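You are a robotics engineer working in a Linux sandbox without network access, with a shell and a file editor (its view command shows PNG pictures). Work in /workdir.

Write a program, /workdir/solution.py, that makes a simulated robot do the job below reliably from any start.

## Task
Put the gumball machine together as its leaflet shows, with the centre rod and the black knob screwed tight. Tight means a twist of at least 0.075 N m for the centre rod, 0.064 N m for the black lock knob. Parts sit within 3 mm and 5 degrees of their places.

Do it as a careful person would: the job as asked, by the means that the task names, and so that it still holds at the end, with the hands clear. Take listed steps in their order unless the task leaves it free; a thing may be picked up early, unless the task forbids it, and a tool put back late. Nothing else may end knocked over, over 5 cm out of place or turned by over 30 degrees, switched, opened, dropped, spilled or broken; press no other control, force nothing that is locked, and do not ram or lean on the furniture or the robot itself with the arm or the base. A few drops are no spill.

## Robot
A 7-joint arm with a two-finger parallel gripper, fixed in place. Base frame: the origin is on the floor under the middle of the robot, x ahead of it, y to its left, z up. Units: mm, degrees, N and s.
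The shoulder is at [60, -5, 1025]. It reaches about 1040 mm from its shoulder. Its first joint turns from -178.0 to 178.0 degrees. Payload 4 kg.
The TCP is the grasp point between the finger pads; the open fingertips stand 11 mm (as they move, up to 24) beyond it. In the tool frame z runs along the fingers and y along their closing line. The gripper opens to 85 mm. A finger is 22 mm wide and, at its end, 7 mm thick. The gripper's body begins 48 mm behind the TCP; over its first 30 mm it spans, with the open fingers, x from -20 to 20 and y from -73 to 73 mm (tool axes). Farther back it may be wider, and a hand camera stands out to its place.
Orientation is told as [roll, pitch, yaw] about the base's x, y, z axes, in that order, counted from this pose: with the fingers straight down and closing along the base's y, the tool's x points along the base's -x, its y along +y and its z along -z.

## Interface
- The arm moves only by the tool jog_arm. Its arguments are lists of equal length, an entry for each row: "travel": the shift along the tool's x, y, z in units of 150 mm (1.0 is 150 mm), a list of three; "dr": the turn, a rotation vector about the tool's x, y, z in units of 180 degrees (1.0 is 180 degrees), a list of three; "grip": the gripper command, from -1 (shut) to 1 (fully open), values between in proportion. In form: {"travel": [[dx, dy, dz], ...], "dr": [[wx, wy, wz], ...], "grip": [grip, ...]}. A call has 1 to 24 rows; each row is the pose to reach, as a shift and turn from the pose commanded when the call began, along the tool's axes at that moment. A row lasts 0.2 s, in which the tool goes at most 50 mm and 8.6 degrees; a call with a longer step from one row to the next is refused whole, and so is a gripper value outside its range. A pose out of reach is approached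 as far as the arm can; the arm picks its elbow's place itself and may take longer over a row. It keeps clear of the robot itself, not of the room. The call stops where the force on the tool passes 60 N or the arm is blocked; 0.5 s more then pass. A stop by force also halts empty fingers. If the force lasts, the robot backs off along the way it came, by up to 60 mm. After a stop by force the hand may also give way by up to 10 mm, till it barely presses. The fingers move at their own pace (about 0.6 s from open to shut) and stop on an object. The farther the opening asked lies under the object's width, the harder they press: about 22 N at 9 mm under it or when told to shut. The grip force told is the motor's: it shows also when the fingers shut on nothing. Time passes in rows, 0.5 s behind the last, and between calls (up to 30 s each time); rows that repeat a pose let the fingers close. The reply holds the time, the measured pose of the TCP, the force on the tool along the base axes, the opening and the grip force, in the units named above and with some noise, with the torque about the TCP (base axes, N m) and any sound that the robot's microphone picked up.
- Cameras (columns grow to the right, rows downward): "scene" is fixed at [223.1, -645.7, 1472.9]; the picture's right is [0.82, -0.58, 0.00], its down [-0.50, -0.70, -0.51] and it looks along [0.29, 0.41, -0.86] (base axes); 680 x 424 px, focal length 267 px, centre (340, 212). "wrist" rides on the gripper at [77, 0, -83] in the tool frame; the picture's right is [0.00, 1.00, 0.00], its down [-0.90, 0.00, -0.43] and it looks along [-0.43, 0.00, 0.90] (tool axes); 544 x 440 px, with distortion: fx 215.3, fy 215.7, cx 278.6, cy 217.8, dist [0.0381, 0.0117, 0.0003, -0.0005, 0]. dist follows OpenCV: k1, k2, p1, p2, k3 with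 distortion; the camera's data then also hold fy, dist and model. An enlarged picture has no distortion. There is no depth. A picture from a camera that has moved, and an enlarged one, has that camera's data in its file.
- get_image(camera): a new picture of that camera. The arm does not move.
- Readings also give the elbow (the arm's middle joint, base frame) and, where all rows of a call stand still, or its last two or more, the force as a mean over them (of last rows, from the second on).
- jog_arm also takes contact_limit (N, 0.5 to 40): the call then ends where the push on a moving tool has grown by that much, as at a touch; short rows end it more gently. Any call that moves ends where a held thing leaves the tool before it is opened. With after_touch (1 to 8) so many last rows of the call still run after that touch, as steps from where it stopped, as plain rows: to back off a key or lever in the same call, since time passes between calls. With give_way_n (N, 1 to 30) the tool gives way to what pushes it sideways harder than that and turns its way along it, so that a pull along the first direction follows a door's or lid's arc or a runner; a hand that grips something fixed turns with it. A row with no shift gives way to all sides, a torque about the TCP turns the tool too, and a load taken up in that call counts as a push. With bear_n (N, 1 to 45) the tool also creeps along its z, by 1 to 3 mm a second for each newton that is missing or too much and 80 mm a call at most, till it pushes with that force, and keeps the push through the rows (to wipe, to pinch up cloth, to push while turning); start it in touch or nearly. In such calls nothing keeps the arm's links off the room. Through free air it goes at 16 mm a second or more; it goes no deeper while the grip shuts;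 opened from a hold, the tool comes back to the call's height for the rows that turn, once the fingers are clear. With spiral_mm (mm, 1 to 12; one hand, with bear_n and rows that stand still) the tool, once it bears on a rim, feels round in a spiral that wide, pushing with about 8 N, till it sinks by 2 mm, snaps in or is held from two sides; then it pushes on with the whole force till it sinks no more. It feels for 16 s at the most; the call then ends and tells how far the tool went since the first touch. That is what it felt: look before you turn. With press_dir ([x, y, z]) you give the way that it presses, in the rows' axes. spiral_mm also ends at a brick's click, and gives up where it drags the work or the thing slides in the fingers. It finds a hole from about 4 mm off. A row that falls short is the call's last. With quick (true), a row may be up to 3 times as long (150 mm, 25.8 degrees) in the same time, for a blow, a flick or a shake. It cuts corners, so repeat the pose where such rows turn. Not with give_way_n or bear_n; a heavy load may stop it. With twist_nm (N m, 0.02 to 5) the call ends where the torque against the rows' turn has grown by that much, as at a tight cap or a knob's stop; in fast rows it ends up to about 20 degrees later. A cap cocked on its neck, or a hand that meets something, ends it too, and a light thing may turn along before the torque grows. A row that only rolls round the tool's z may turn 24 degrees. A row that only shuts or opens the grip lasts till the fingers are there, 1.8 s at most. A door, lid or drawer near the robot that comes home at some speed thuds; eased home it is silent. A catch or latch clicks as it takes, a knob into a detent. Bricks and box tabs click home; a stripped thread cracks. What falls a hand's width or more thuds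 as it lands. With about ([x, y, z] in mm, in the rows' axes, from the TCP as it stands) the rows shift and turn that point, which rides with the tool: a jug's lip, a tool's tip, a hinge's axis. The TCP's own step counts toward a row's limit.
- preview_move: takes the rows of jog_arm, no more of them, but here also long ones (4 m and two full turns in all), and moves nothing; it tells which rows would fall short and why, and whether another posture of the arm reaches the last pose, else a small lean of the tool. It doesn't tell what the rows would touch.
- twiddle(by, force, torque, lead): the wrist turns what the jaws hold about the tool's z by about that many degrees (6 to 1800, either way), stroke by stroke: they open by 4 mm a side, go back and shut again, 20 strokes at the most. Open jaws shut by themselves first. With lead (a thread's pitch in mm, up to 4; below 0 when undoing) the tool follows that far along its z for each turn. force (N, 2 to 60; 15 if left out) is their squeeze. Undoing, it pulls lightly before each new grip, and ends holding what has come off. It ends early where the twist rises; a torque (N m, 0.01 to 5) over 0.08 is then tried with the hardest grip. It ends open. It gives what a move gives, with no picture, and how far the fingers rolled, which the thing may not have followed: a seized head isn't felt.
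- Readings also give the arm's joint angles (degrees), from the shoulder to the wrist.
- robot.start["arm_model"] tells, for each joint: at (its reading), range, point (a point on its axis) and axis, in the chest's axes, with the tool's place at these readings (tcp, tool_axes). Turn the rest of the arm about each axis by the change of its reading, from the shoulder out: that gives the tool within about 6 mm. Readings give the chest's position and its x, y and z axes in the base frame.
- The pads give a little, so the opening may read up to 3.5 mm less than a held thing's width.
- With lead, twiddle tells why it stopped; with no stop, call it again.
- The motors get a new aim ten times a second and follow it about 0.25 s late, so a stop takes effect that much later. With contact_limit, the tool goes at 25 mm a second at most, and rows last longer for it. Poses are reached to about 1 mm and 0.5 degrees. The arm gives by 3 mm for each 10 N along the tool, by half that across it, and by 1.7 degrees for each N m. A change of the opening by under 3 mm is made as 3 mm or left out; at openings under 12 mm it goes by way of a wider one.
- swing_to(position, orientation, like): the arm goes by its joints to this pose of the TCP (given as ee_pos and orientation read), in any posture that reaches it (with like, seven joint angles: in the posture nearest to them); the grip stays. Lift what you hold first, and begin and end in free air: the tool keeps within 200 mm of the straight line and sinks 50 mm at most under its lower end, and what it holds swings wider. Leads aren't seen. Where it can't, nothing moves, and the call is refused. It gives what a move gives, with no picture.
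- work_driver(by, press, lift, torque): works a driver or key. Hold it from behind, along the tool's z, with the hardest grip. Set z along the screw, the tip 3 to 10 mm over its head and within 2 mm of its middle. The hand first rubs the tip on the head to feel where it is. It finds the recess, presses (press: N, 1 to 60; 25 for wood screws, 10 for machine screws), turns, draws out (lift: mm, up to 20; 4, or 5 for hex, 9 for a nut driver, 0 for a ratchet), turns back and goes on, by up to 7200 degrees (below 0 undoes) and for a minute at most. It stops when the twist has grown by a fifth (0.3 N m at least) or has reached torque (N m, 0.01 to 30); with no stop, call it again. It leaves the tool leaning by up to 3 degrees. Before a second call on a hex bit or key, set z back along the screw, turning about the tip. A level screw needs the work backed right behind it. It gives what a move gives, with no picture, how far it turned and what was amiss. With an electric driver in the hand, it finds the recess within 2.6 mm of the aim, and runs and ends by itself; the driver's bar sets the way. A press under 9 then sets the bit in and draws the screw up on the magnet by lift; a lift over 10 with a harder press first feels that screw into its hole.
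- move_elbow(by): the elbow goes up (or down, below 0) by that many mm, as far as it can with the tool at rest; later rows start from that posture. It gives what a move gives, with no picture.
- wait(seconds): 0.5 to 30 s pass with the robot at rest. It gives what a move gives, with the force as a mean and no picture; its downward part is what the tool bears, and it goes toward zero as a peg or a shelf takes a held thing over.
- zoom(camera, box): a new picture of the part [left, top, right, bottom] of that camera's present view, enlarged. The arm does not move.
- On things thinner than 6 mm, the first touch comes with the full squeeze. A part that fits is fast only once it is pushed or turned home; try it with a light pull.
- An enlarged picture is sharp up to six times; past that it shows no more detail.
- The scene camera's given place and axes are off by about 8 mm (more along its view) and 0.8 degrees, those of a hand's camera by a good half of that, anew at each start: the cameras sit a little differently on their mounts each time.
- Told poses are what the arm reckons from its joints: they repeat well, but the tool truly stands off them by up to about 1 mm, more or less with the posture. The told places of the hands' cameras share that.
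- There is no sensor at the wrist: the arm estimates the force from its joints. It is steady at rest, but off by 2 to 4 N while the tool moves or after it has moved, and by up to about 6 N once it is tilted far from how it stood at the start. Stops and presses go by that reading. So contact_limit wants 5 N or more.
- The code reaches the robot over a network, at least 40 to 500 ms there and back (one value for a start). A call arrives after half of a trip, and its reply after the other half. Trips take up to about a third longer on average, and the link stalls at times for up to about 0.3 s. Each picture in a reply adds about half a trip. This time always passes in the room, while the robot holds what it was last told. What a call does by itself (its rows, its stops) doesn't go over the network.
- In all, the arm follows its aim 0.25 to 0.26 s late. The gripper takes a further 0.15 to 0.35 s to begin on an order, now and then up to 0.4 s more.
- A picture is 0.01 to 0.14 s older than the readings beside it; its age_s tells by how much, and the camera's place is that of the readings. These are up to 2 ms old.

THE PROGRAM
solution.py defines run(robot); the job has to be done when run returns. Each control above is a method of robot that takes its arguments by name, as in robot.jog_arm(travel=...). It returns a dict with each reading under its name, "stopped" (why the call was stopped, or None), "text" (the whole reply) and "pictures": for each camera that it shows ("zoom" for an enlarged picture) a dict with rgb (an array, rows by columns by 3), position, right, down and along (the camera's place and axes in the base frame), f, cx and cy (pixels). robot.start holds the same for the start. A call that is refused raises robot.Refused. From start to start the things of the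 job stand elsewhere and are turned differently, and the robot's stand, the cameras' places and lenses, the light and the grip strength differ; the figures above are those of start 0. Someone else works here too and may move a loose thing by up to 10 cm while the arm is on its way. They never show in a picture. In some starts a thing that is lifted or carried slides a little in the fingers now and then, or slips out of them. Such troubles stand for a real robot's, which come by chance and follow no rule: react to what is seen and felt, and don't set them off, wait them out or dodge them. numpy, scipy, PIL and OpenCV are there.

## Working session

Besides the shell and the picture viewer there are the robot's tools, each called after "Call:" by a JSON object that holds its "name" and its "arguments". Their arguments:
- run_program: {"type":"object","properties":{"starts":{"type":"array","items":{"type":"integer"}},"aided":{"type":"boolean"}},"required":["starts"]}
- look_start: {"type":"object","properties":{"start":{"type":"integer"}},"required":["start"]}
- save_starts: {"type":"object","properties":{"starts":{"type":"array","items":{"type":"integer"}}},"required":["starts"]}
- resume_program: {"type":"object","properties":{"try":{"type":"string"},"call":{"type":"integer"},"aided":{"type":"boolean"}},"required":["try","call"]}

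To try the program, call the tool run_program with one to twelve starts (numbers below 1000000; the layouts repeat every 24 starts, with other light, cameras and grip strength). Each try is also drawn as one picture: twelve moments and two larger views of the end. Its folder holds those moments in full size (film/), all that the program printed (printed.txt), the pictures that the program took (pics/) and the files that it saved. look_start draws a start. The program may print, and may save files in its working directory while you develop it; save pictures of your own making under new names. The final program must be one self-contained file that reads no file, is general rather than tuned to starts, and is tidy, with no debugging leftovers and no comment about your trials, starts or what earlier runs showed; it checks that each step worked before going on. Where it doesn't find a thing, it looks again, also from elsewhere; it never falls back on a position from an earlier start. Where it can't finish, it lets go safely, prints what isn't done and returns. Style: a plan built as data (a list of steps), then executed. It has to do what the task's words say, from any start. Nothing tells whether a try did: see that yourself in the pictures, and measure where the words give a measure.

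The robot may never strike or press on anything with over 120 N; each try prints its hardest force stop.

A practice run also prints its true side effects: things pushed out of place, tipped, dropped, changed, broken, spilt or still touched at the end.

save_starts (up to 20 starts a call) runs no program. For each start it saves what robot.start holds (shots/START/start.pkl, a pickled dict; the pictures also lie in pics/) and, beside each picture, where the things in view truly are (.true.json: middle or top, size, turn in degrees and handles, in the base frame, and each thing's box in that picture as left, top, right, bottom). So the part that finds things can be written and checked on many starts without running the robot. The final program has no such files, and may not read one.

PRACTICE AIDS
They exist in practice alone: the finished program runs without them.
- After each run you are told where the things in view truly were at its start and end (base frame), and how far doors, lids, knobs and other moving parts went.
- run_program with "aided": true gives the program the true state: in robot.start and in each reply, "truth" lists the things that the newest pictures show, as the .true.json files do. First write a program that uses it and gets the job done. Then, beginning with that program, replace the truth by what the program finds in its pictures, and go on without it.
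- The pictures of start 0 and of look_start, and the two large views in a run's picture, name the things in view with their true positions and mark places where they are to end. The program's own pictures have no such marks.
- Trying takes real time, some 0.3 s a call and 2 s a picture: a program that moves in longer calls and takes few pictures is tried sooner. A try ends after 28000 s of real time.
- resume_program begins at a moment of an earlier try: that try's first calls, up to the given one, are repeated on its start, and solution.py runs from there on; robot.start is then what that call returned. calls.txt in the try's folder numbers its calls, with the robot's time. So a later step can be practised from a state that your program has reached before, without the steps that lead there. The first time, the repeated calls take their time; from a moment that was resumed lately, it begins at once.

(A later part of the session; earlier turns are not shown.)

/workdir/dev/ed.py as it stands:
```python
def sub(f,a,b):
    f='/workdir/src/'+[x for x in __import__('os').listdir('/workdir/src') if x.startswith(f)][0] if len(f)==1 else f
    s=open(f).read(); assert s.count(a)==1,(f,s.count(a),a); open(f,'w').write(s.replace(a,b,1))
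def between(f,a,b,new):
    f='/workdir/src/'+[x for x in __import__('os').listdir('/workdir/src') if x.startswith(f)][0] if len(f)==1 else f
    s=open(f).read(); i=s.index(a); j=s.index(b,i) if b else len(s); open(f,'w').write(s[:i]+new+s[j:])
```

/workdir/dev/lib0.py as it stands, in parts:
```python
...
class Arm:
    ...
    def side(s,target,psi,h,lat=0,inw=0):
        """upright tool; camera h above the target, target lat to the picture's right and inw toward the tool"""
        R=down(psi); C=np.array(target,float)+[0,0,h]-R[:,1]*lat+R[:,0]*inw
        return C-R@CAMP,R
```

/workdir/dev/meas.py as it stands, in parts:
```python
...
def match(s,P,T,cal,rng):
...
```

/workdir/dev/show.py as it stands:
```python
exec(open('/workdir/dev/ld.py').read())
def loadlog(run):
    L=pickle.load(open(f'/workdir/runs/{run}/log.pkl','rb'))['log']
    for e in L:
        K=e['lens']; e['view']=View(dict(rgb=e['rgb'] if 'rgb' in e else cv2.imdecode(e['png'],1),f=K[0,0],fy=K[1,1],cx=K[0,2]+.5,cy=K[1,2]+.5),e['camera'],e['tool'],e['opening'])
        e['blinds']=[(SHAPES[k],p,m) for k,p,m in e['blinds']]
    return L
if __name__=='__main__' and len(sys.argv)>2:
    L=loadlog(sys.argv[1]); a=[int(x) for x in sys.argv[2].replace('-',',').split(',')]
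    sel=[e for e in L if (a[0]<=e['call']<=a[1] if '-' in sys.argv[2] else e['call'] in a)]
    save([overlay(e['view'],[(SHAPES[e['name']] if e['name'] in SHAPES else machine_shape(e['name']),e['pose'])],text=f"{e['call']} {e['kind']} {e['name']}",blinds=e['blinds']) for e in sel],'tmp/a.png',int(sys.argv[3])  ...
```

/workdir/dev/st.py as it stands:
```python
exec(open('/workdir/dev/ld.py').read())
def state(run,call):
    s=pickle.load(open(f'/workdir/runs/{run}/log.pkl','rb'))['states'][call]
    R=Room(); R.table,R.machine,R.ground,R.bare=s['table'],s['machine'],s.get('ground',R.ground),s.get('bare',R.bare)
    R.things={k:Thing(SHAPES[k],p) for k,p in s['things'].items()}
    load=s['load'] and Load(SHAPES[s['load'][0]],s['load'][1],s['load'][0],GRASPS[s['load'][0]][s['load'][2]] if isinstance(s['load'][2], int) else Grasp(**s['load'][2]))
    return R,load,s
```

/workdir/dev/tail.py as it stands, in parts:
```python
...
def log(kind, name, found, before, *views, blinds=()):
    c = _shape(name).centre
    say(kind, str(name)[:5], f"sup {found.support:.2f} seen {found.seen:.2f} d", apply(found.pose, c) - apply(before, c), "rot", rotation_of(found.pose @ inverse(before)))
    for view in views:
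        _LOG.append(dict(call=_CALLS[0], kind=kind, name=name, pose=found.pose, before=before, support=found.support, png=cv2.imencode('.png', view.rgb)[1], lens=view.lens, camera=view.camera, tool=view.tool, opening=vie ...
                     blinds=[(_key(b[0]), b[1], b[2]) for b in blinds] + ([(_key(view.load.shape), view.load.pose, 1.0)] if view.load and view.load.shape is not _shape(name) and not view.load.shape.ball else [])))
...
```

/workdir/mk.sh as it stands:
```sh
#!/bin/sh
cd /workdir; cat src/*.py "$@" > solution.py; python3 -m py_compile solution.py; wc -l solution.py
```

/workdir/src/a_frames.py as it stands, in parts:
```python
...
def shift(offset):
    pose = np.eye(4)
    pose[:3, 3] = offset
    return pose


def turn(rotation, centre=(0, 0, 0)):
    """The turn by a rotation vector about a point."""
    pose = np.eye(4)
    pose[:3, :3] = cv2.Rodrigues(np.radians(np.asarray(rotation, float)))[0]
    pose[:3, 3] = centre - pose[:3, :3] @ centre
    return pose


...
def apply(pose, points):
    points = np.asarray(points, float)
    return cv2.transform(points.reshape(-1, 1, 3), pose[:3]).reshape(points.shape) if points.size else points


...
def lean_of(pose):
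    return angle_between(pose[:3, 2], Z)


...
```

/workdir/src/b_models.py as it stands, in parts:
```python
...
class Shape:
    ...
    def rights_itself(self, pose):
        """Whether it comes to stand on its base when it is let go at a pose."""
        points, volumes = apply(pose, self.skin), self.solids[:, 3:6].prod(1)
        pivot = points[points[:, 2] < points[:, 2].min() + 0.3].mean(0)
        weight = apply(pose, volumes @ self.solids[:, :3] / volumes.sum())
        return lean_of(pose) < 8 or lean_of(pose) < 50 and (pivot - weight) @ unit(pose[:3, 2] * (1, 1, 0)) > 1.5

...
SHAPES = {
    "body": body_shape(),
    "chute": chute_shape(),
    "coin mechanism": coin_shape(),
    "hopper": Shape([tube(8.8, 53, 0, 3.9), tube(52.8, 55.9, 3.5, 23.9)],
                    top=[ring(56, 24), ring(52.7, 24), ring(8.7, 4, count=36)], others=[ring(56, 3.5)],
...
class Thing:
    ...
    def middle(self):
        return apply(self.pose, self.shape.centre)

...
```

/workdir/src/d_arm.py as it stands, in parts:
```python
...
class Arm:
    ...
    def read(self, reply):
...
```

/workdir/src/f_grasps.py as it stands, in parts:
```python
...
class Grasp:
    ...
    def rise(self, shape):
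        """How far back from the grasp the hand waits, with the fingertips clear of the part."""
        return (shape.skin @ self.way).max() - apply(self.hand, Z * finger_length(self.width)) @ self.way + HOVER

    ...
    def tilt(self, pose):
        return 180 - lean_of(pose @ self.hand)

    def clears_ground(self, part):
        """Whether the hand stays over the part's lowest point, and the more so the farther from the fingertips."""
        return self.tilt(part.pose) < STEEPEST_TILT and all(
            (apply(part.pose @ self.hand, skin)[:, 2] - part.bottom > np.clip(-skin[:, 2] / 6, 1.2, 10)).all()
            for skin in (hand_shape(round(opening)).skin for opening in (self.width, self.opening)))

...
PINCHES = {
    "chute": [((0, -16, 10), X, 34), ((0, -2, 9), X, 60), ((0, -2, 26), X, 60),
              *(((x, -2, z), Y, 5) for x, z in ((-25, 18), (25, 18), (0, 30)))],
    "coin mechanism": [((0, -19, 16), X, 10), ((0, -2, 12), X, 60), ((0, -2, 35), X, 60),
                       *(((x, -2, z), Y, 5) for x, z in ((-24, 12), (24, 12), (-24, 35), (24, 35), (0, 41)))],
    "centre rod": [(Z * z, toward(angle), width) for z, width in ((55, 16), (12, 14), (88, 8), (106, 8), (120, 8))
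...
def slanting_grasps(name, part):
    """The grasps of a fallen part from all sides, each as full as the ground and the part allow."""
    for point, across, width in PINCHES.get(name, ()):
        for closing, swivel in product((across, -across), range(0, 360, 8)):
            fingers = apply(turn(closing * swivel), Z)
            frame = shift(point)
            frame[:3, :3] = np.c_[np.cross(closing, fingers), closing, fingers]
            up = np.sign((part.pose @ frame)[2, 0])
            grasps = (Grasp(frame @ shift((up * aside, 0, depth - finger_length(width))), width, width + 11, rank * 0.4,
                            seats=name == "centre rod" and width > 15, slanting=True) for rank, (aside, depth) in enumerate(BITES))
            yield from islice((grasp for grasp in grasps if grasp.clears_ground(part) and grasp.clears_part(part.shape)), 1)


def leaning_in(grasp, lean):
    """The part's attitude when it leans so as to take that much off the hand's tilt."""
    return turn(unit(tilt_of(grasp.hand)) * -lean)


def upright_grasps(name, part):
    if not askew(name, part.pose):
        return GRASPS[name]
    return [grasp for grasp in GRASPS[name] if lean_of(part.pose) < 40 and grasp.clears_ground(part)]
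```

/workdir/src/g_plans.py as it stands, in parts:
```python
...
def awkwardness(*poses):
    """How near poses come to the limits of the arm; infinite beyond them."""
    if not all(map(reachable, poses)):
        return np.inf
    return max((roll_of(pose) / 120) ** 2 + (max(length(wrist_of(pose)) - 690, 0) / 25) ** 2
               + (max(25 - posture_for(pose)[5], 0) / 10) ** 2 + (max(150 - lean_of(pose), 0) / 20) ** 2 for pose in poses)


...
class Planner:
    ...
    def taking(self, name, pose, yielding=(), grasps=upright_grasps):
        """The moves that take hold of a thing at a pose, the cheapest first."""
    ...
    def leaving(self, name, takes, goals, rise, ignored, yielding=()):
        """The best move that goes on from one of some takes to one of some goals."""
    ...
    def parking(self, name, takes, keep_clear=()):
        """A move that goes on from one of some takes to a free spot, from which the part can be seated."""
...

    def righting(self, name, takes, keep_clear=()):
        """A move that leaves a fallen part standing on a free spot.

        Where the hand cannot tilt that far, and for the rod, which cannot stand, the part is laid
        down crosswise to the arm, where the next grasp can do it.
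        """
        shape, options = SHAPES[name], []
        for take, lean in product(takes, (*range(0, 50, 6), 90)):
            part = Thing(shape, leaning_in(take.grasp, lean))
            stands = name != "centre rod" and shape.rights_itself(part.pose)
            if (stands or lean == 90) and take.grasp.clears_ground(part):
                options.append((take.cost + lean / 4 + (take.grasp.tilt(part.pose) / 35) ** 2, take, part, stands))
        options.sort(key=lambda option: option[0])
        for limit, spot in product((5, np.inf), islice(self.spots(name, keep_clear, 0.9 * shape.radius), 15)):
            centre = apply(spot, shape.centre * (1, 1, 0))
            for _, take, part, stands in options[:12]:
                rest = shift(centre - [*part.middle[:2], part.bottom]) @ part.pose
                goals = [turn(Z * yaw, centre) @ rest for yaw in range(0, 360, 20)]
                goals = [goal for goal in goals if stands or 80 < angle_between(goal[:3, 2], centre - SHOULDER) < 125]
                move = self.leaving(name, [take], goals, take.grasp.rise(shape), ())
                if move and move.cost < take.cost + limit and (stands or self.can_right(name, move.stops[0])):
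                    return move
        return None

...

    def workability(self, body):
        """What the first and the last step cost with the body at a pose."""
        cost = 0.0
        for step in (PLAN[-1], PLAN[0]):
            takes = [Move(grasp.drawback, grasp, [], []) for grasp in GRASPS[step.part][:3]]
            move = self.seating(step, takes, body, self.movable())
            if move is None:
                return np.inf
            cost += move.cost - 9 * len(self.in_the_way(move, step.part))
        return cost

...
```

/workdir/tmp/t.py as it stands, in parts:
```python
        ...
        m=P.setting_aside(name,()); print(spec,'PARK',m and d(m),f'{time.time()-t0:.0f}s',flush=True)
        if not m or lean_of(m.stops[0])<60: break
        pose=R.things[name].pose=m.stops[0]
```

```bash
cd /workdir; cp -r src tmp/src_038; cat > tmp/e.py <<'E'
exec(open('/workdir/dev/ed.py').read())
sub('f','''    "chute": [((0, -16, 10), X, 34), ((0, -2, 9), X, 60), ((0, -2, 26), X, 60),
''','''    "chute": [((0, -16, 10), X, 34), ((0, -25, 9.8), Z, 16), ((0, -2, 9), X, 60), ((0, -2, 26), X, 60),
''')
sub('f','''    "coin mechanism": [((0, -19, 16), X, 10), ((0, -2, 12), X, 60), ((0, -2, 35), X, 60),
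''','''    "coin mechanism": [((0, -19, 16), X, 10), ((0, -19, 16.3), Z, 21), ((0, -2, 12), X, 60), ((0, -2, 35), X, 60),
''')
sub('f','fingers = apply(turn(closing * swivel), Z)','fingers = apply(turn(closing * swivel), Y if across is Z else Z)')
sub('f','''def upright_grasps(''','''def standing_ends(name, grasp):
    """The attitudes in which a grasp can leave a part so that it comes to stand."""
    parts = (Thing(SHAPES[name], leaning_in(grasp, lean)) for lean in range(0, 50, 6))
    return [part for part in parts if part.shape.rights_itself(part.pose) and grasp.clears_ground(part)]


def righting_grasps(name, part):
    return [grasp for grasp in slanting_grasps(name, part)
            if (grasp.seats or name != "centre rod") and standing_ends(name, grasp)]


def upright_grasps(''')
between('g','    def righting(self','    def workability','''    def laying(self, name, options, keep_clear):
        """A move that leaves a part on a free spot; each option is a take and an attitude to leave the part in.

        A part that is left lying is turned so that the next grasp can stand it up.
        """
        def effort(option):
            take, part = option
            return take.cost + lean_of(part.pose) / 4 + (take.grasp.tilt(part.pose) / 35) ** 2

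        shape = SHAPES[name]
        options = [(take, part, None if lean_of(part.pose) < 60 else righting_grasps(name, part))
                   for take, part in sorted(options, key=effort)[:10]]
        spots = islice(self.spots(name, keep_clear, 0.9 * shape.radius), 15)
        for limit, spot, (take, part, onward) in product((5, np.inf), spots, options):
            centre = apply(spot, shape.centre * (1, 1, 0))
            rest = shift(centre - [*part.middle[:2], part.bottom]) @ part.pose
            goals = [turn(Z * yaw, centre) @ rest for yaw in range(0, 360, 20)]
            goals = [goal for goal in goals if onward is None
                     or sum(awkwardness(goal @ grasp.hand) < limit for grasp in onward) > len(onward) * 0.6]
            move = self.leaving(name, [take], goals, take.grasp.rise(shape), ())
            if move and move.cost < take.cost + limit and (
                    onward is None or len(self.taking(name, move.stops[0], (), lambda *_: onward)) > len(onward) * 0.4):
                return move
        return None

    def righting(self, name, takes, keep_clear=()):
        """A move that stands a fallen part up or, failing that and for the rod, lays it on its side."""
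        upright = [(take, part) for take in takes if name != "centre rod" for part in standing_ends(name, take.grasp)]
        lying = [(take, Thing(SHAPES[name], leaning_in(take.grasp, 90))) for take in takes]
        return (self.laying(name, upright, keep_clear)
                or self.laying(name, [(take, part) for take, part in lying if take.grasp.clears_ground(part)], keep_clear))

    def setting_aside(self, name, keep_clear, yielding=()):
        """The best move that takes a part from where it lies to a free spot."""
        pose = self.room.things[name].pose
        return (self.parking(name, self.taking(name, pose, yielding), keep_clear)
                or self.righting(name, self.taking(name, pose, yielding, slanting_grasps), keep_clear))

''')
E
python3 tmp/e.py; ./mk.sh dev/tail.py; cat dev/vw.py dev/ld.py | head -20; grep -h "SHOW found\|cannot be set" runs/038_start{50,51,52,56}/log.txt | uniq | cut -c1-90 | head -40
```

```text
2268 solution.py
exec(open('/workdir/dev/st.py').read().replace("exec(open('/workdir/dev/ld.py').read())","exec(open('/workdir/dev/show.py').read().split('if __name__')[0])"))
def _pic(run,call):
    calls=[int(l.split()[0]) for l in open(f'/workdir/runs/{run}/calls.txt') if l.split()[-1]=='zoom']
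    if call not in calls: return None
    f=sorted(glob.glob(f'/workdir/runs/{run}/pics/*_zoom.json'),key=lambda f:int(f.split('/')[-1].split('_')[0]))[calls.index(call)]
    d=json.load(open(f)); d['rgb']=cv2.imread(f[:-4]+'png')[...,::-1].copy(); return d
def views_of(run,a,b,opening=85):
    D=pickle.load(open(f'/workdir/runs/{run}/log.pkl','rb')); e=D['log'][0]; mount=list(D['states'].values())[0]['mount']
    told=inverse(e['tool'])@camera_pose(_pic(run,e['call'])); out=[]
    for c in range(a,b+1):
        p=_pic(run,c)
        if p:
            tool=camera_pose(p)@inverse(told); v=View(p,tool@mount,tool,opening); v.call=c; out.append(v)
    return out
import glob,sys,pickle,time
sys.path.insert(0,'/workdir/dev')
exec(''.join(open(f).read() for f in sorted(glob.glob('/workdir/src/*.py'))))
from sheet import save
np.set_printoptions(suppress=True,precision=2,linewidth=170)
MOUNT0=np.eye(4); MOUNT0[:3,3]=[77,0,-83]; MOUNT0[:3,:3]=np.array([[0,1,0],[-0.9026,0,-0.4305],[-0.4305,0,0.9026]]).T
[253] SHOW found centre rod [ 411.7 -298.5  753.8] lean 87.2
[506] SHOW found knob [ 221.3 -557.7  749.7] lean 177.1
[514] SETBACK the knob cannot be set aside
[522] SETBACK the knob cannot be set aside
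[530] SETBACK the knob cannot be set aside
[538] SETBACK the knob cannot be set aside
[546] SETBACK the knob cannot be set aside
[554] SETBACK the knob cannot be set aside
[562] SETBACK the knob cannot be set aside
[570] SETBACK the knob cannot be set aside
[578] SETBACK the knob cannot be set aside
[586] SETBACK the knob cannot be set aside
[295] SHOW found centre rod [ 547.9 -420.7  811.5] lean 0.0
[356] SHOW found globe [ 647.3 -334.1  796.9] lean 0.0
[453] SHOW found knob [ 534.6 -384.2  750.7] lean 177.6
[461] SETBACK the knob cannot be set aside
[469] SETBACK the knob cannot be set aside
[477] SETBACK the knob cannot be set aside
[485] SETBACK the knob cannot be set aside
[493] SETBACK the knob cannot be set aside
[501] SETBACK the knob cannot be set aside
[509] SETBACK the knob cannot be set aside
[517] SETBACK the knob cannot be set aside
[526] SETBACK the knob cannot be set aside
[535] SETBACK the knob cannot be set aside
[97] SHOW found coin mechanism [ 358.3 -349.   762. ] lean 7.0
[284] SHOW found centre rod [ 548.5 -420.9  809.8] lean 0.0
[436] SHOW found knob [ 502.4 -380.7  749.9] lean 176.8
[445] SETBACK the knob cannot be set aside
[454] SETBACK the knob cannot be set aside
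[463] SETBACK the knob cannot be set aside
[472] SETBACK the knob cannot be set aside
[481] SETBACK the knob cannot be set aside
[491] SETBACK the knob cannot be set aside
[501] SETBACK the knob cannot be set aside
[512] SETBACK the knob cannot be set aside
[190] SHOW found dosing wheel [ 282.3 -790.1  754.8] lean 0.0
[319] SHOW found centre rod [ 555.9 -416.8  806.6] lean 31.9
[427] SHOW found centre rod [ 420.2 -672.   751.6] lean 89.0
[454] SETBACK the centre rod cannot be set aside
```

```bash
cd /workdir; sed -i 's/        if not m or lean_of(m.stops\[0\])<60: break/        if not m or lean_of(m.stops[0])<60: break/' tmp/t.py; python3 tmp/t.py 038_start58:89:chute 038_start50:514:knob 038_start51:461:knob & python3 tmp/t.py 038_start52:445:knob 038_start56:454:rod 038_start50:262:rod 031_start2:98:chute; wait
```

```text
038_start58:89:chute PARK cost 3.2 w 16 draw 0.0 tilts 16 54 lean 36 nod 14 55 roll -39 11 at [ 229. -367.  744.] 1s
038_start50:514:knob PARK cost 7.5 w 28.5 draw 1.2 tilts 58 34 lean 90 nod 59 84 roll 83 54 at [ 225. -559.  758.] 4s
038_start50:514:knob PARK cost 5.1 w 28.5 draw 0.4 tilts 54 18 lean 18 nod 63 82 roll 96 25 at [ 218. -560.  748.] 1s
038_start52:445:knob PARK cost 7.0 w 28.5 draw 1.2 tilts 54 34 lean 90 nod 54 88 roll -82 51 at [ 509. -371.  758.] 6s
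038_start52:445:knob PARK cost 5.2 w 28.5 draw 1.6 tilts 40 22 lean 30 nod 37 26 roll -91 -50 at [ 501. -370.  751.] 1s
038_start56:454:rod PARK cost 6.3 w 8 draw 1.2 tilts 6 6 lean 90 nod 65 49 roll 0 -37 at [ 127. -711.  752.] 4s
038_start56:454:rod SEAT cost 4.4 w 16 draw 1.6 tilts 38 52 lean 0 nod 26 92 roll -45 -70 at [ 404. -525.  859.] 2s []
038_start51:461:knob PARK cost 7.5 w 28.5 draw 1.2 tilts 56 34 lean 90 nod 89 87 roll -114 53 at [ 532. -357.  759.] 10s
038_start50:262:rod SEAT cost 5.2 w 16 draw 2.0 tilts 36 52 lean 0 nod 38 46 roll -80 -66 at [ 378. -444.  859.] 3s []
038_start51:461:knob PARK cost 4.8 w 28.5 draw 1.2 tilts 33 24 lean 36 nod 30 76 roll 86 53 at [ 511. -365.  753.] 1s
031_start2:98:chute PARK cost 2.3 w 34 draw 0.4 tilts 25 50 lean 18 nod 90 63 roll 18 88 at [ 451. -569.  740.] 1s
```

```bash
cd /workdir; dev/L 038_start59 225 420 170 | grep -v "touch" | head -70
```

```text
[229] closed 0.0 off [-0.3 -0.1 -0.5] False
[231] held centr sup 0.44 seen 0.56 d [ 3.  -3.  -5.9] rot [ 0.5  1.6 -0. ]
[232] SETBACK DROP centre rod
[233] == centre rod
[243] fallen centr sup 0.43 seen 1.00 d [-0.   0.3 71.2] rot [ 0.3 -0.3  9.7]
[243] SHOW found centre rod [ 512.9 -386.7  811.3] lean 0.0
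[247] sight centr sup 0.52 seen 1.00 d [ 0.2 -0.1 -0.4] rot [-0. -0. -0.]
[247] grasp 0.0 roll 5.2 tilt 0.0
[250] sight centr sup 0.60 seen 1.00 d [ 0.1 -0.1  0. ] rot [-0.1 -0.2  0. ]
[257] closed -0.4 off [-0.4  0.  -0.4] False
[259] held centr sup 0.44 seen 0.50 d [ 3.3 -2.5 -5. ] rot [0.9 0.5 0. ]
[261] mark body sup 0.78 seen 1.00 d [ 0.  -0.1  0. ] rot [ 0.  0. -0.]
[263] held centr sup 0.46 seen 0.49 d [-2.2  2.8 -6.5] rot [ 0.   0.4 -0. ]
[269] down to 8.7 force [-0.7 -0.3  0.7]
[270] held centr sup 0.47 seen 0.50 d [-0.4  0.5 -1.1] rot [-0.1  0.3  0. ]
[271] twiddle 890.0 None 959.5 13.9 0.1 []
[272] twiddle 910.0 None 956.4 13.9 0.0 []
[273] twiddle 890.0 None 956.2 14.5 1.1 []
[274] twiddle 730.0 None 956.5 13.9 0.0 []
[274] screwed False -4.4 [ -36.    49.5   47.    56.9  -33.8   86.  -163.4]
[276] twiddle -840.0 None 958.7 13.9 0.0 []
[278] twiddle -770.0 None 961.6 13.9 0.1 []
[280] twiddle -770.0 None 963.7 13.9 0.0 []
[282] twiddle -770.0 None 965.8 13.9 0.0 []
[288] SETBACK the centre rod is stuck
[289] == centre rod
[293] sight centr sup 0.38 seen 1.00 d [ 0.9 -0.5 -6.3] rot [ 0.7  1.  -0. ]
[293] rests [-1.2  0.3  0. ] 1.5 -0.4
[296] sight centr sup 0.52 seen 1.00 d [ 0.6 -1.  -0. ] rot [0.5 0.2 0. ]
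[303] closed 0.0 off [0.4 0.2 0.6] False
[304] twiddle 27.0 the twist at the wrist rose to the torque asked for 948.4 24.8 0.1 []
[304] screwed True 4.7 [-52.4  45.5   5.9  55.8  -4.9  79.   28.6]
[305] twiddle -691.0 None 950.9 24.8 0.1 []
[307] twiddle -770.0 None 953.3 24.8 0.1 []
[309] twiddle -770.0 None 956.0 24.8 0.0 []
[311] twiddle -230.0 the grip shut on nothing 960.8 8.0 22.6 []
[313] SETBACK the centre rod did not come tight in its place
[314] == centre rod
[316] mark body sup 0.77 seen 1.00 d [-0.1 -0.3  0. ] rot [ 0.  0. -0.]
[318] held centr sup 0.29 seen 0.54 d [ 2.4 -4.5 -3. ] rot [-4.8 -3.2 -0. ]
[318] held centr sup 0.27 seen 0.57 d [ 4.  -7.1  2.2] rot [-3.2 -2.8 -0. ]
[324] down to 7.0 force [0.5 2.9 0.2]
[325] held centr sup 0.27 seen 0.66 d [-1.9  0.2 -4. ] rot [-1.6 -0.5  0. ]
[325] held centr sup 0.25 seen 0.64 d [ -3.2   3.  -10.7] rot [-7.1 -5.5 -0. ]
[327] held centr sup 0.24 seen 0.69 d [ 0.1 -1.2 -3.6] rot [-1.3  1.2  0. ]
[327] held centr sup 0.39 seen 0.50 d [-5.8 11.  -9.7] rot [16.1 11.7 -0.1]
[334] down to -0.1 force [-1.7  3.6  2.1]
[335] held centr sup 0.36 seen 0.50 d [ 0.2 -0.   0.5] rot [0.5 0.2 0. ]
[340] sight centr sup 0.51 seen 1.00 d [-1.7  1.2 -0. ] rot [-1.  -0.5 -0. ]
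[346] closed -0.4 off [0.8 0.1 2.4] False
[347] twiddle 900.0 None 942.9 24.8 0.0 []
[348] twiddle 900.0 None 941.3 24.8 0.1 []
[348] screwed False -5.8 [ -33.3   50.3   50.1   60.4  -35.9   82.2 -165. ]
[350] twiddle -850.0 None 943.9 24.8 0.0 []
[352] twiddle -770.0 it has come off its thread and is still held 952.1 15.6 22.8 []
[355] SETBACK the centre rod did not come tight in its place
[358] == centre rod
[360] mark body sup 0.77 seen 1.00 d [-0.1 -0.5  0. ] rot [ 0.  0. -0.]
[362] held centr sup 0.37 seen 0.92 d [-0.9  2.2 -2. ] rot [-0.  -0.4 -0. ]
[369] down to 2.7 force [0.1 3.7 7.6]
[370] held centr sup 0.41 seen 0.90 d [-0.8  1.1 -0.9] rot [0.1 0.  0. ]
[375] sight centr sup 0.52 seen 1.00 d [-0.5  1.5 -0. ] rot [-0.8 -0.6  0. ]
[382] closed -0.4 off [-0.1  0.7  0.8] False
[383] twiddle 900.0 None 942.7 24.8 0.0 []
[384] twiddle 890.0 None 940.6 24.8 0.2 []
[384] screwed False -4.4 [ -34.8   50.4   47.7   58.9  -34.4   83.  -156.5]
[386] twiddle -840.0 None 943.8 24.8 0.1 []
[388] twiddle -770.0 it has come off its thread and is still held 952.2 15.6 22.9 []
[391] SETBACK the centre rod did not come tight in its place
[394] == centre rod
```

```bash
cd /workdir; dev/L 038_start53 215 520 150 | grep -v "touch\|fronts\|seek\|machine 5" | head -60; dev/L 038_start50 245 420 150 | grep -v "touch\|fronts\|seek\|machine 5" | head -40
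```

```text
[215] closed -0.7 off [-0.2 -0.4 -0.5] False
[217] held dosin sup 0.64 seen 0.79 d [ 0.1 -0.3  0.5] rot [-0.3 -0.1 -0.3]
[219] mark body sup 0.66 seen 1.00 d [ 0.2 -0.2  0. ] rot [ 0.  0. -0.]
[221] held dosin sup 0.62 seen 0.79 d [ 0.1 -0.   0.1] rot [-0.2 -0.2  0. ]
[229] down to 0.1 force [1.  2.6 2.5]
[230] held dosin sup 0.54 seen 0.73 d [ 0.2 -0.2  0.6] rot [ 0.2  0.2 -0.1]
[236] sight dosin sup 0.68 seen 0.97 d [-0.4  0.3  0. ] rot [-0.2 -0.1  0.3]
[236] rests [0.4 0.1 0.7] 0.1 0.0
[236] == brush plate
[240] sight brush sup 0.75 seen 1.00 d [-0.   0.1 -0.2] rot [-0.4 -0.9 -0.2]
[240] grasp 0.0 roll 10.7 tilt 0.0
[243] sight brush sup 0.71 seen 0.92 d [ 0.1 -0.5 -0. ] rot [0.2 0.1 0. ]
[249] closed 0.8 off [ 0.1 -0.1 -0.3] False
[251] held brush sup 0.59 seen 0.74 d [ 0.4 -0.2  0.1] rot [-0.1 -0.2 -0.3]
[253] mark body sup 0.63 seen 1.00 d [ 0.1 -0.3  0. ] rot [ 0.  0. -0.]
[255] held brush sup 0.58 seen 0.74 d [-0.   0.   0.1] rot [-0.  -0.1  0.1]
[263] down to 0.6 force [-1.8 -1.3  3.2]
[264] held brush sup 0.59 seen 0.73 d [-0.  -0.1  0.2] rot [0.5 0.2 0.1]
[270] sight brush sup 0.69 seen 1.00 d [-0.5  0.8 -0.1] rot [-0.3  0.2  0.2]
[270] rests [ 0.1 -0.2  0.8] 0.3 0.1
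[270] == centre rod
[274] sight centr sup 0.54 seen 1.00 d [-0.1  0.  -0.2] rot [ 0.  0. -0.]
[274] grasp 0.0 roll -5.3 tilt 0.0
[277] sight centr sup 0.61 seen 1.00 d [ 0.3 -0.5 -0. ] rot [ 0.1 -0.  -0. ]
[284] closed -0.1 off [ 1.   0.6 -0. ] False
[286] held centr sup 0.51 seen 0.83 d [ 0.8  1.  -0.3] rot [-0.8  0.7  0. ]
[287] SETBACK DROP centre rod
[289] == centre rod
[293] sight centr sup 0.16 seen 1.00 d [ 0.4  0.6 -8. ] rot [ 0. -0.  0.]
[299] fallen centr sup 0.24 seen 1.00 d [-2.6 -0.5 59.2] rot [ -3.2   1.  -81. ]
[309] fallen centr sup 0.17 seen 0.89 d [-42.4 -46.8  71.4] rot [  82.9 -141.2  -50.5]
[315] fallen centr sup 0.41 seen 1.00 d [47.2 74.  11.8] rot [83.4 56.3 76.2]
[321] fallen centr sup 0.38 seen 1.00 d [-0.2 -0.5  0.3] rot [116.4  11.  114.4]
[321] SHOW found centre rod [ 542.7 -346.9  752.8] lean 90.1
[325] sight centr sup 0.44 seen 1.00 d [ 0.2  0.  -0.3] rot [ 1.1 -0.3  0.1]
[325] aside centre rod [ 202.2 -554.3  752.3] False lean 90.0 w 14 tilts 26.1 26.0 cost 8.5
[328] sight centr sup 0.49 seen 1.00 d [-0.   0.5 -0. ] rot [-0.  -0.  -0.1]
[334] closed 0.4 off [0.1 0.2 0.6] False
[336] held centr sup 0.34 seen 0.96 d [-0.7 -1.5 -8.6] rot [-2.1  5.6 -1.9]
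[338] STOP jog_arm stopped in row 4: the held thing left the tool; the commande F [-2.3, 0.2, -2.2] J [-55  32  -7 104 -29  27  67]
[338] SOUND ['heard: thud']
[338] SETBACK the arm stopped on its way (stopped in row 4: the held thing left the tool; the commanded pose is now the measured one)
[339] == centre rod
[351] fallen centr sup 0.40 seen 1.00 d [-27.6  22.9  12.4] rot [112.5  28.9 118.5]
[351] SHOW found centre rod [ 504.4 -343.2  753. ] lean 88.0
[356] sight centr sup 0.35 seen 1.00 d [ 0.1  0.6 -1.6] rot [-1.5  2.2  1.4]
[360] sight centr sup 0.35 seen 1.00 d [-0.2  0.1  0.9] rot [-0.3 -0.3  0.1]
[360] aside centre rod [ 203.4 -559.7  752. ] False lean 90.0 w 14 tilts 4.6 2.0 cost 5.0
[364] sight centr sup 0.41 seen 1.00 d [ 0.  -1.1 -0. ] rot [ 0.   0.  -1.1]
[369] closed 11.2 off [-0.6 -0.7  8.5] True
[371] SETBACK the fingers did not get hold of the centre rod
[371] == centre rod
[375] sight centr sup 0.36 seen 1.00 d [-0.   1.1 -0.2] rot [0.5 0.4 0.8]
[381] sight centr sup 0.36 seen 1.00 d [-0.2 -0.   0.4] rot [3.7 0.4 0.2]
[381] aside centre rod [ 198.5 -596.9  752.3] False lean 90.0 w 14 tilts 15.9 14.0 cost 6.8
[385] sight centr sup 0.38 seen 1.00 d [ 0.4  0.  -0. ] rot [ 0.  -0.   0.3]
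[390] closed 10.9 off [2.2 0.7 8.7] True
[392] SETBACK the fingers did not get hold of the centre rod
[393] == centre rod
[398] sight centr sup 0.38 seen 1.00 d [-0.3 -0.2  0.3] rot [-1.1 -0.  -0.4]
[247] fallen centr sup 0.37 seen 0.73 d [ 34.4 145.7  13.8] rot [ 75.8 -47.4 -40.6]
[253] fallen centr sup 0.39 seen 1.00 d [-0.9 -0.2  0.1] rot [102.5   6.  -94.9]
[253] SHOW found centre rod [ 411.7 -298.5  753.8] lean 87.2
[253] grasp 5.2 roll -81.2 tilt 52.0
[256] sight centr sup 0.35 seen 1.00 d [-0.7  0.  -0. ] rot [-0.  0.  1.]
[262] closed -0.2 off [-0.8  0.2 -0.1] False
[264] held centr sup 0.35 seen 0.90 d [-0.   0.4 -0.2] rot [-0.   0.   0.2]
[267] mark body sup 0.00 seen 0.00 d [0. 0. 0.] rot [0. 0. 0.]
[278] SETBACK the machine was not seen where it was
[279] == centre rod
[283] mark body sup 0.00 seen 0.00 d [0. 0. 0.] rot [0. 0. 0.]
[293] SETBACK the machine was not seen where it was
[294] == centre rod
[298] mark body sup 0.00 seen 0.00 d [0. 0. 0.] rot [0. 0. 0.]
[309] SETBACK the machine was not seen where it was
[310] == centre rod
[314] mark body sup 0.00 seen 0.00 d [0. 0. 0.] rot [0. 0. 0.]
[325] SETBACK the machine was not seen where it was
[326] == centre rod
[330] mark body sup 0.00 seen 0.00 d [0. 0. 0.] rot [0. 0. 0.]
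[341] SETBACK the machine was not seen where it was
[342] == centre rod
[346] mark body sup 0.00 seen 0.00 d [0. 0. 0.] rot [-0. -0.  0.]
[348] held centr sup 0.42 seen 0.89 d [ 0.1  0.7 -1.1] rot [ 0.4  0.3 -0. ]
[354] down to 7.7 force [-0.1 -0.7 -0.7]
[355] held centr sup 0.43 seen 0.93 d [ 0.1 -0.  -0.4] rot [ 0.6 -0.2  0. ]
[361] sight centr sup 0.54 seen 1.00 d [-0.  -0.2  0. ] rot [ 0.  0. -0.]
[368] closed -0.2 off [-0.1 -0.6  0. ] False
[369] twiddle 900.0 None 946.5 25.1 0.1 []
[370] twiddle 910.0 None 943.8 24.8 0.0 []
[371] twiddle 338.0 the twist at the wrist rose to the torque asked for 942.8 24.8 0.1 []
[371] screwed True -0.2 [ -26.4   43.8   53.8   75.8  -34.3   76.3 -149.1]
[374] == globe
[380] sight globe sup 0.31 seen 1.00 d [ 0.4  0.2 -0.5] rot [0.1 0.2 0. ]
[380] grasp 0.0 roll 0.8 tilt 0.0
[383] sight globe sup 0.34 seen 1.00 d [ 0.2 -0.3 -0. ] rot [-0.2  0.   0. ]
[389] closed 0.1 off [-0.1  0.5  0.8] False
[391] held globe sup 0.33 seen 0.94 d [0.5 0.5 0.2] rot [ 0. -0. -0.]
[393] mark hoppe sup 0.45 seen 0.85 d [ 0.  -0.2  0. ] rot [0. 0. 0.]
[395] held globe sup 0.30 seen 0.94 d [0.1 0.1 0.1] rot [ 0.1 -0.1  0. ]
```

```bash
cd /workdir; dev/L 038_start49 0 900 130 | grep -A28 "DROP" | cut -c1-110 | head -34;  dev/L 038_start48 0 1500 130 | grep -A300 "DROP" | grep -v "touch\|fronts\|seek\|machine 5\|==" | cut -c1-110 | head -64
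```

```text
[293] SETBACK DROP centre rod
[296] == centre rod
[300] sight centr sup 0.15 seen 1.00 d [-0.4  0.  -6.9] rot [ 0.  -0.1  0. ]
[306] fallen centr sup 0.22 seen 1.00 d [-3.5 -2.  62.2] rot [ 136.2 -110.8   -0.7]
[316] fallen centr sup 0.17 seen 1.00 d [-63.3 -39.6  56.4] rot [   6.2  -62.1 -131.5]
[322] fallen centr sup 0.29 seen 1.00 d [55.6  8.3 14.2] rot [87.7 20.4 41. ]
[328] fallen centr sup 0.29 seen 1.00 d [1.9 1.7 1.7] rot [82.9 38.9 17.3]
[334] fallen centr sup 0.24 seen 1.00 d [ 44.7 -43.8  66.9] rot [-19.4  12.3 157.2]
[340] fallen centr sup 0.22 seen 0.94 d [ 34.3 -51.9  33.7] rot [ 30.7  78.9 106.2]
[347] fallen centr sup 0.18 seen 1.00 d [ 14.6 -33.   26.1] rot [101.   38.6  42. ]
[354] fallen centr sup 0.19 seen 0.99 d [-27.5  54.6  26.3] rot [94.7 37.5 42.8]
[360] fallen centr sup 0.23 seen 1.00 d [-91.9   2.5   6.6] rot [  38.8 -100.1  -97.4]
[407] fallen centr sup 0.15 seen 1.00 d [-64.2  20.1  55. ] rot [  83.6 -138.3  -33.1]
[421] fallen centr sup 0.33 seen 1.00 d [-65.    8.8  12.1] rot [88.3 15.9 45. ]
[427] fallen centr sup 0.30 seen 1.00 d [2.8 1.1 4. ] rot [90.4 23.  34.3]
[433] fallen centr sup 0.28 seen 1.00 d [-78.3 -56.7  60.3] rot [ 4.5 26.7 96.2]
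[439] fallen centr sup 0.30 seen 0.80 d [ 49.2 -59.9 -49.7] rot [88.7  4.4 56.2]
[445] fallen centr sup 0.29 seen 1.00 d [0.6 1.6 5.3] rot [74.  53.1  0.9]
[451] fallen centr sup 0.25 seen 1.00 d [-104.     5.9   22.7] rot [30.5 85.9 94.1]
[458] fallen centr sup 0.18 seen 1.00 d [-41.3 -76.1  44.5] rot [120.7 -58.5  -6.2]
[465] fallen centr sup 0.17 seen 1.00 d [-72.2  32.1  28.4] rot [-72.9 -30.2  34.7]
[471] fallen centr sup 0.18 seen 1.00 d [-17.2  52.1  23.1] rot [102.8 -26.1 -46. ]
[477] fallen centr sup 0.16 seen 1.00 d [-78.4 -42.7  28.2] rot [  76.7 -100.8  -87. ]
[483] fallen centr sup 0.23 seen 0.97 d [ 76.1 -47.3   5.1] rot [ -30.1 -101.2   87.5]
[489] fallen centr sup 0.23 seen 1.00 d [62.4 13.4 10.7] rot [ 84.6 -33.1 -42.3]
[495] fallen centr sup 0.22 seen 1.00 d [ 2.9 88.5 29.7] rot [ 36.8 100.3  89.9]
[495] SETBACK the centre rod was not found
[495] == centre rod
[501] fallen centr sup 0.19 seen 1.00 d [ 0.8  3.  17.4] rot [ 69.3 -36.4 -45.3]
[294] SETBACK DROP centre rod
[305] fallen centr sup 0.43 seen 1.00 d [ 0.2 -0.2 70.6] rot [ -0.1   0.1 -16.1]
[305] SHOW found centre rod [ 539.5 -429.   810.9] lean 0.0
[309] sight centr sup 0.50 seen 1.00 d [-0.2  0.   0.1] rot [-0.1  0.2 -0. ]
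[309] grasp 0.2 roll 55.7 tilt 0.0
[312] sight centr sup 0.58 seen 1.00 d [-0.2 -0.2 -0. ] rot [ 0.1 -0.2 -0. ]
[316] closed 0.0 off [0.9 0.  0.2] False
[318] held centr sup 0.30 seen 0.52 d [ 2.7  0.1 -3. ] rot [ 2.7 -5.5 -0. ]
[318] held centr sup 0.39 seen 0.65 d [ 9.   1.3 -5.7] rot [-0.5  4.2  0. ]
[320] mark body sup 0.78 seen 1.00 d [-0.   0.1  0. ] rot [ 0.  0. -0.]
[322] held centr sup 0.26 seen 0.78 d [ 4.  -4.  -1.6] rot [-6.1 -2.2 -0. ]
[322] held centr sup 0.39 seen 0.49 d [ -5.6  10.4 -14.9] rot [ 6.   3.8 -0. ]
[328] down to 5.9 force [0.6 0.6 2.1]
[329] held centr sup 0.37 seen 0.47 d [ 1.3 -1.5  8.1] rot [-5.  -2.3 -0.2]
[331] held centr sup 0.36 seen 0.52 d [ 0.2 -0.1  0.4] rot [-0.1 -0.1  0. ]
[339] down to 3.9 force [-0.3 -0.2 11.4]
[340] held centr sup 0.26 seen 0.61 d [ 2.3 -5.1  3.3] rot [-0.9 -2.3  0.1]
[340] held centr sup 0.25 seen 0.90 d [ 4.8 -8.7  1.6] rot [4.6 1.  0.2]
[342] held centr sup 0.31 seen 0.96 d [ 0.5 -1.9  1. ] rot [-1.6  0.9 -0.2]
[342] held centr sup 0.32 seen 0.58 d [-8.  14.  -0.8] rot [15.2 11.6 -0.2]
[349] down to 3.6 force [-0.3  0.1 10. ]
[350] held centr sup 0.37 seen 0.68 d [ 1.5 -5.4  7.9] rot [-2.5 -0.7 -0.8]
[352] held centr sup 0.35 seen 0.81 d [ 1.5 -0.1  6.9] rot [ 1.3 -0.9  0.9]
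[358] down to 9.9 force [0.9 0.4 2.1]
[359] held centr sup 0.42 seen 0.98 d [ 1.4 -2.3  4. ] rot [-4.7 -2.6 -0.5]
[361] held centr sup 0.43 seen 0.99 d [ 0.  -0.1  1.4] rot [0.3 0.2 0. ]
[368] down to -1.6 force [ 1.8 -9.2 10.4]
[369] held centr sup 0.35 seen 0.67 d [-1.7  5.3 -3.5] rot [3.5 0.1 0.8]
[371] held centr sup 0.31 seen 0.92 d [ 0.5 -4.9 -1.8] rot [-5.2 -0.  -1.2]
[371] held centr sup 0.32 seen 0.68 d [-0.3  0.9 -2. ] rot [0.4 0.1 0. ]
[371] SETBACK the centre rod catches
[375] mark body sup 0.69 seen 1.00 d [-0.9  0.4  0. ] rot [-0.  0. -0.]
[377] held centr sup 0.41 seen 0.91 d [ 1.8 -5.2 -1.1] rot [-3.9 -0.7 -1. ]
[383] down to 6.9 force [1.8 0.2 2.4]
[384] held centr sup 0.43 seen 0.95 d [ 0.4 -2.9 -5.6] rot [-1.3  0.7 -0.3]
[386] held centr sup 0.41 seen 0.97 d [ 0.1 -0.7  1.4] rot [-0.5  0.2 -0. ]
[391] down to -1.0 force [0.7 1.5 2.9]
[392] held centr sup 0.38 seen 0.97 d [-0.1 -0.3  1.7] rot [-3.2 -1.9 -0.2]
[394] held centr sup 0.38 seen 0.97 d [ 0.5 -0.1  2.4] rot [0.7 0.1 0. ]
[401] down to -1.2 force [2.1 0.4 0.4]
[402] held centr sup 0.33 seen 0.98 d [-0.2  0.1  0.8] rot [0.4 0.5 0. ]
[407] sight centr sup 0.26 seen 1.00 d [ 2.4  1.6 -0. ] rot [-0.5  0.3 -0. ]
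[414] closed -16.0 off [-0.2  0.3 -0.1] False
[416] SETBACK the fingers did not get hold of the centre rod
[420] sight centr sup 0.14 seen 0.99 d [-5.4 -3.7 -2.7] rot [-0.2 -0.2  0. ]
[426] fallen centr sup 0.29 seen 1.00 d [ 5.5 10.7 14.5] rot [-102.   -13.6   33.8]
[436] fallen centr sup 0.22 seen 0.56 d [ 41.8 112.8  27. ] rot [-34.4 -86.5 110.4]
[442] fallen centr sup 0.12 seen 0.99 d [-75.4  16.1  45.1] rot [ 60.1  -6.6 -11. ]
[448] fallen centr sup 0.22 seen 1.00 d [-41.6  40.3   6.2] rot [  71.7 -103.6 -114.5]
[454] fallen centr sup 0.20 seen 0.94 d [-65.9  19.6   6.5] rot [-96.1 -21.1  45. ]
[460] fallen centr sup 0.20 seen 0.72 d [-119.9   20.7   33.5] rot [ 57.8 -21.7 -21.7]
[466] fallen centr sup 0.17 seen 0.96 d [ 31.6 -25.   28.4] rot [102.6  39.   34.3]
[472] fallen centr sup 0.16 seen 1.00 d [-7.4 56.3 27.9] rot [  72.9 -124.9  -87.4]
[478] fallen centr sup 0.19 seen 0.92 d [-44.3  57.5  17. ] rot [ 49.5  99.3 107.7]
[514] fallen centr sup 0.22 seen 1.00 d [-10.   50.7   7.7] rot [-88.2 -26.9  42.2]
[532] fallen centr sup 0.25 seen 1.00 d [ 3.1 59.3 26.9] rot [ 86.1 -58.6 -19.7]
[538] fallen centr sup 0.25 seen 1.00 d [-93.  -25.2  66. ] rot [ 24.7  19.  141.7]
[544] fallen centr sup 0.17 seen 1.00 d [24.4 94.2 20.1] rot [  52.6 -125.6  -96.1]
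[550] fallen centr sup 0.20 seen 1.00 d [-39.4  45.5  43.4] rot [ 98.  -37.4 -40.2]
[557] fallen centr sup 0.18 seen 1.00 d [-10.5  54.3  35.1] rot [115.1 -38.2 -38.8]
[565] fallen centr sup 0.16 seen 1.00 d [ 7.8 73.2 47.8] rot [125.1 -46.6 -34.9]
[574] fallen centr sup 0.19 seen 1.00 d [-26.5  65.6  33. ] rot [-34.5 -92.4 109. ]
[580] fallen centr sup 0.16 seen 1.00 d [56.9 32.1 56.7] rot [ 16.2  -9.6 -54.4]
[586] fallen centr sup 0.18 seen 0.91 d [-119.7    9.8   27. ] rot [  45.5 -109.   -86.5]
```

```bash
cd /workdir; python3 - <<'E'
import glob,re,numpy as np
for f in sorted(glob.glob('runs/03[0-8]*/log.txt')):
    out=[]
    for l in open(f):
        m=re.match(r'\[(\d+)\] held (\w+) sup (\S+) seen \S+ d \[(.*?)\] rot \[(.*?)\]',l)
        if m:
            d=np.array(m[4].split(),float)
            if np.linalg.norm(d)>3: out.append(f"{m[1]}:{m[2][:4]}({np.hypot(*d[:2]):.0f},{d[2]:.0f})")
        if 'left the tool' in l and 'STOP' in l: out.append(l.split(']')[0][1:]+':LEFT')
        if 'DROP' in l: out.append('DROP')
    if [o for o in out if o!='DROP']: print(f.split('/')[1],' '.join(out[:9]))
E
rm -f tmp/a.png; python3 dev/show.py 038_start48 312,318,322,329,340,350 4
```

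```text
030_start0 267:LEFT
030_start17 92:LEFT 148:cent(2,-3)
031_start0 DROP 166:LEFT 1039:LEFT 1144:LEFT 1316:LEFT DROP DROP
032_start32 83:LEFT 279:LEFT
032_start33 308:cent(2,-3) 326:cent(0,-3) 346:cent(6,-4) 348:LEFT
032_start39 165:dosi(0,-6)
032_start41 137:hopp(1,-3)
032_start43 59:LEFT
036_start26 123:LEFT
036_start27 344:LEFT
036_start29 182:dosi(0,-3) 246:cent(4,-3) 246:cent(6,-14) 250:cent(7,-8) 372:knob(0,3)
036_start30 183:chut(2,-3) 192:chut(4,-0) 192:chut(2,-17) 477:glob(0,-5)
036_start31 255:LEFT 381:LEFT 411:glob(0,-3) 443:LEFT
038_start48 232:LEFT DROP 318:cent(3,-3) 318:cent(9,-6) 322:cent(6,-2) 322:cent(12,-15) 329:cent(2,8) 340:cent(6,3) 340:cent(10,2)
038_start51 DROP 345:LEFT DROP
038_start53 DROP 336:cent(2,-9) 338:LEFT 415:cent(3,-7) DROP
038_start56 179:LEFT DROP 335:cent(4,-0) 342:cent(5,1) 575:cent(4,0) 582:cent(4,-1) DROP
038_start58 63:LEFT
038_start59 231:cent(4,-6) DROP 259:cent(4,-5) 263:cent(4,-6) 318:cent(5,-3) 318:cent(8,2) 325:cent(2,-4) 325:cent(4,-11) 327:cent(1,-4)
038_start63 60:chut(1,3) DROP DROP
```

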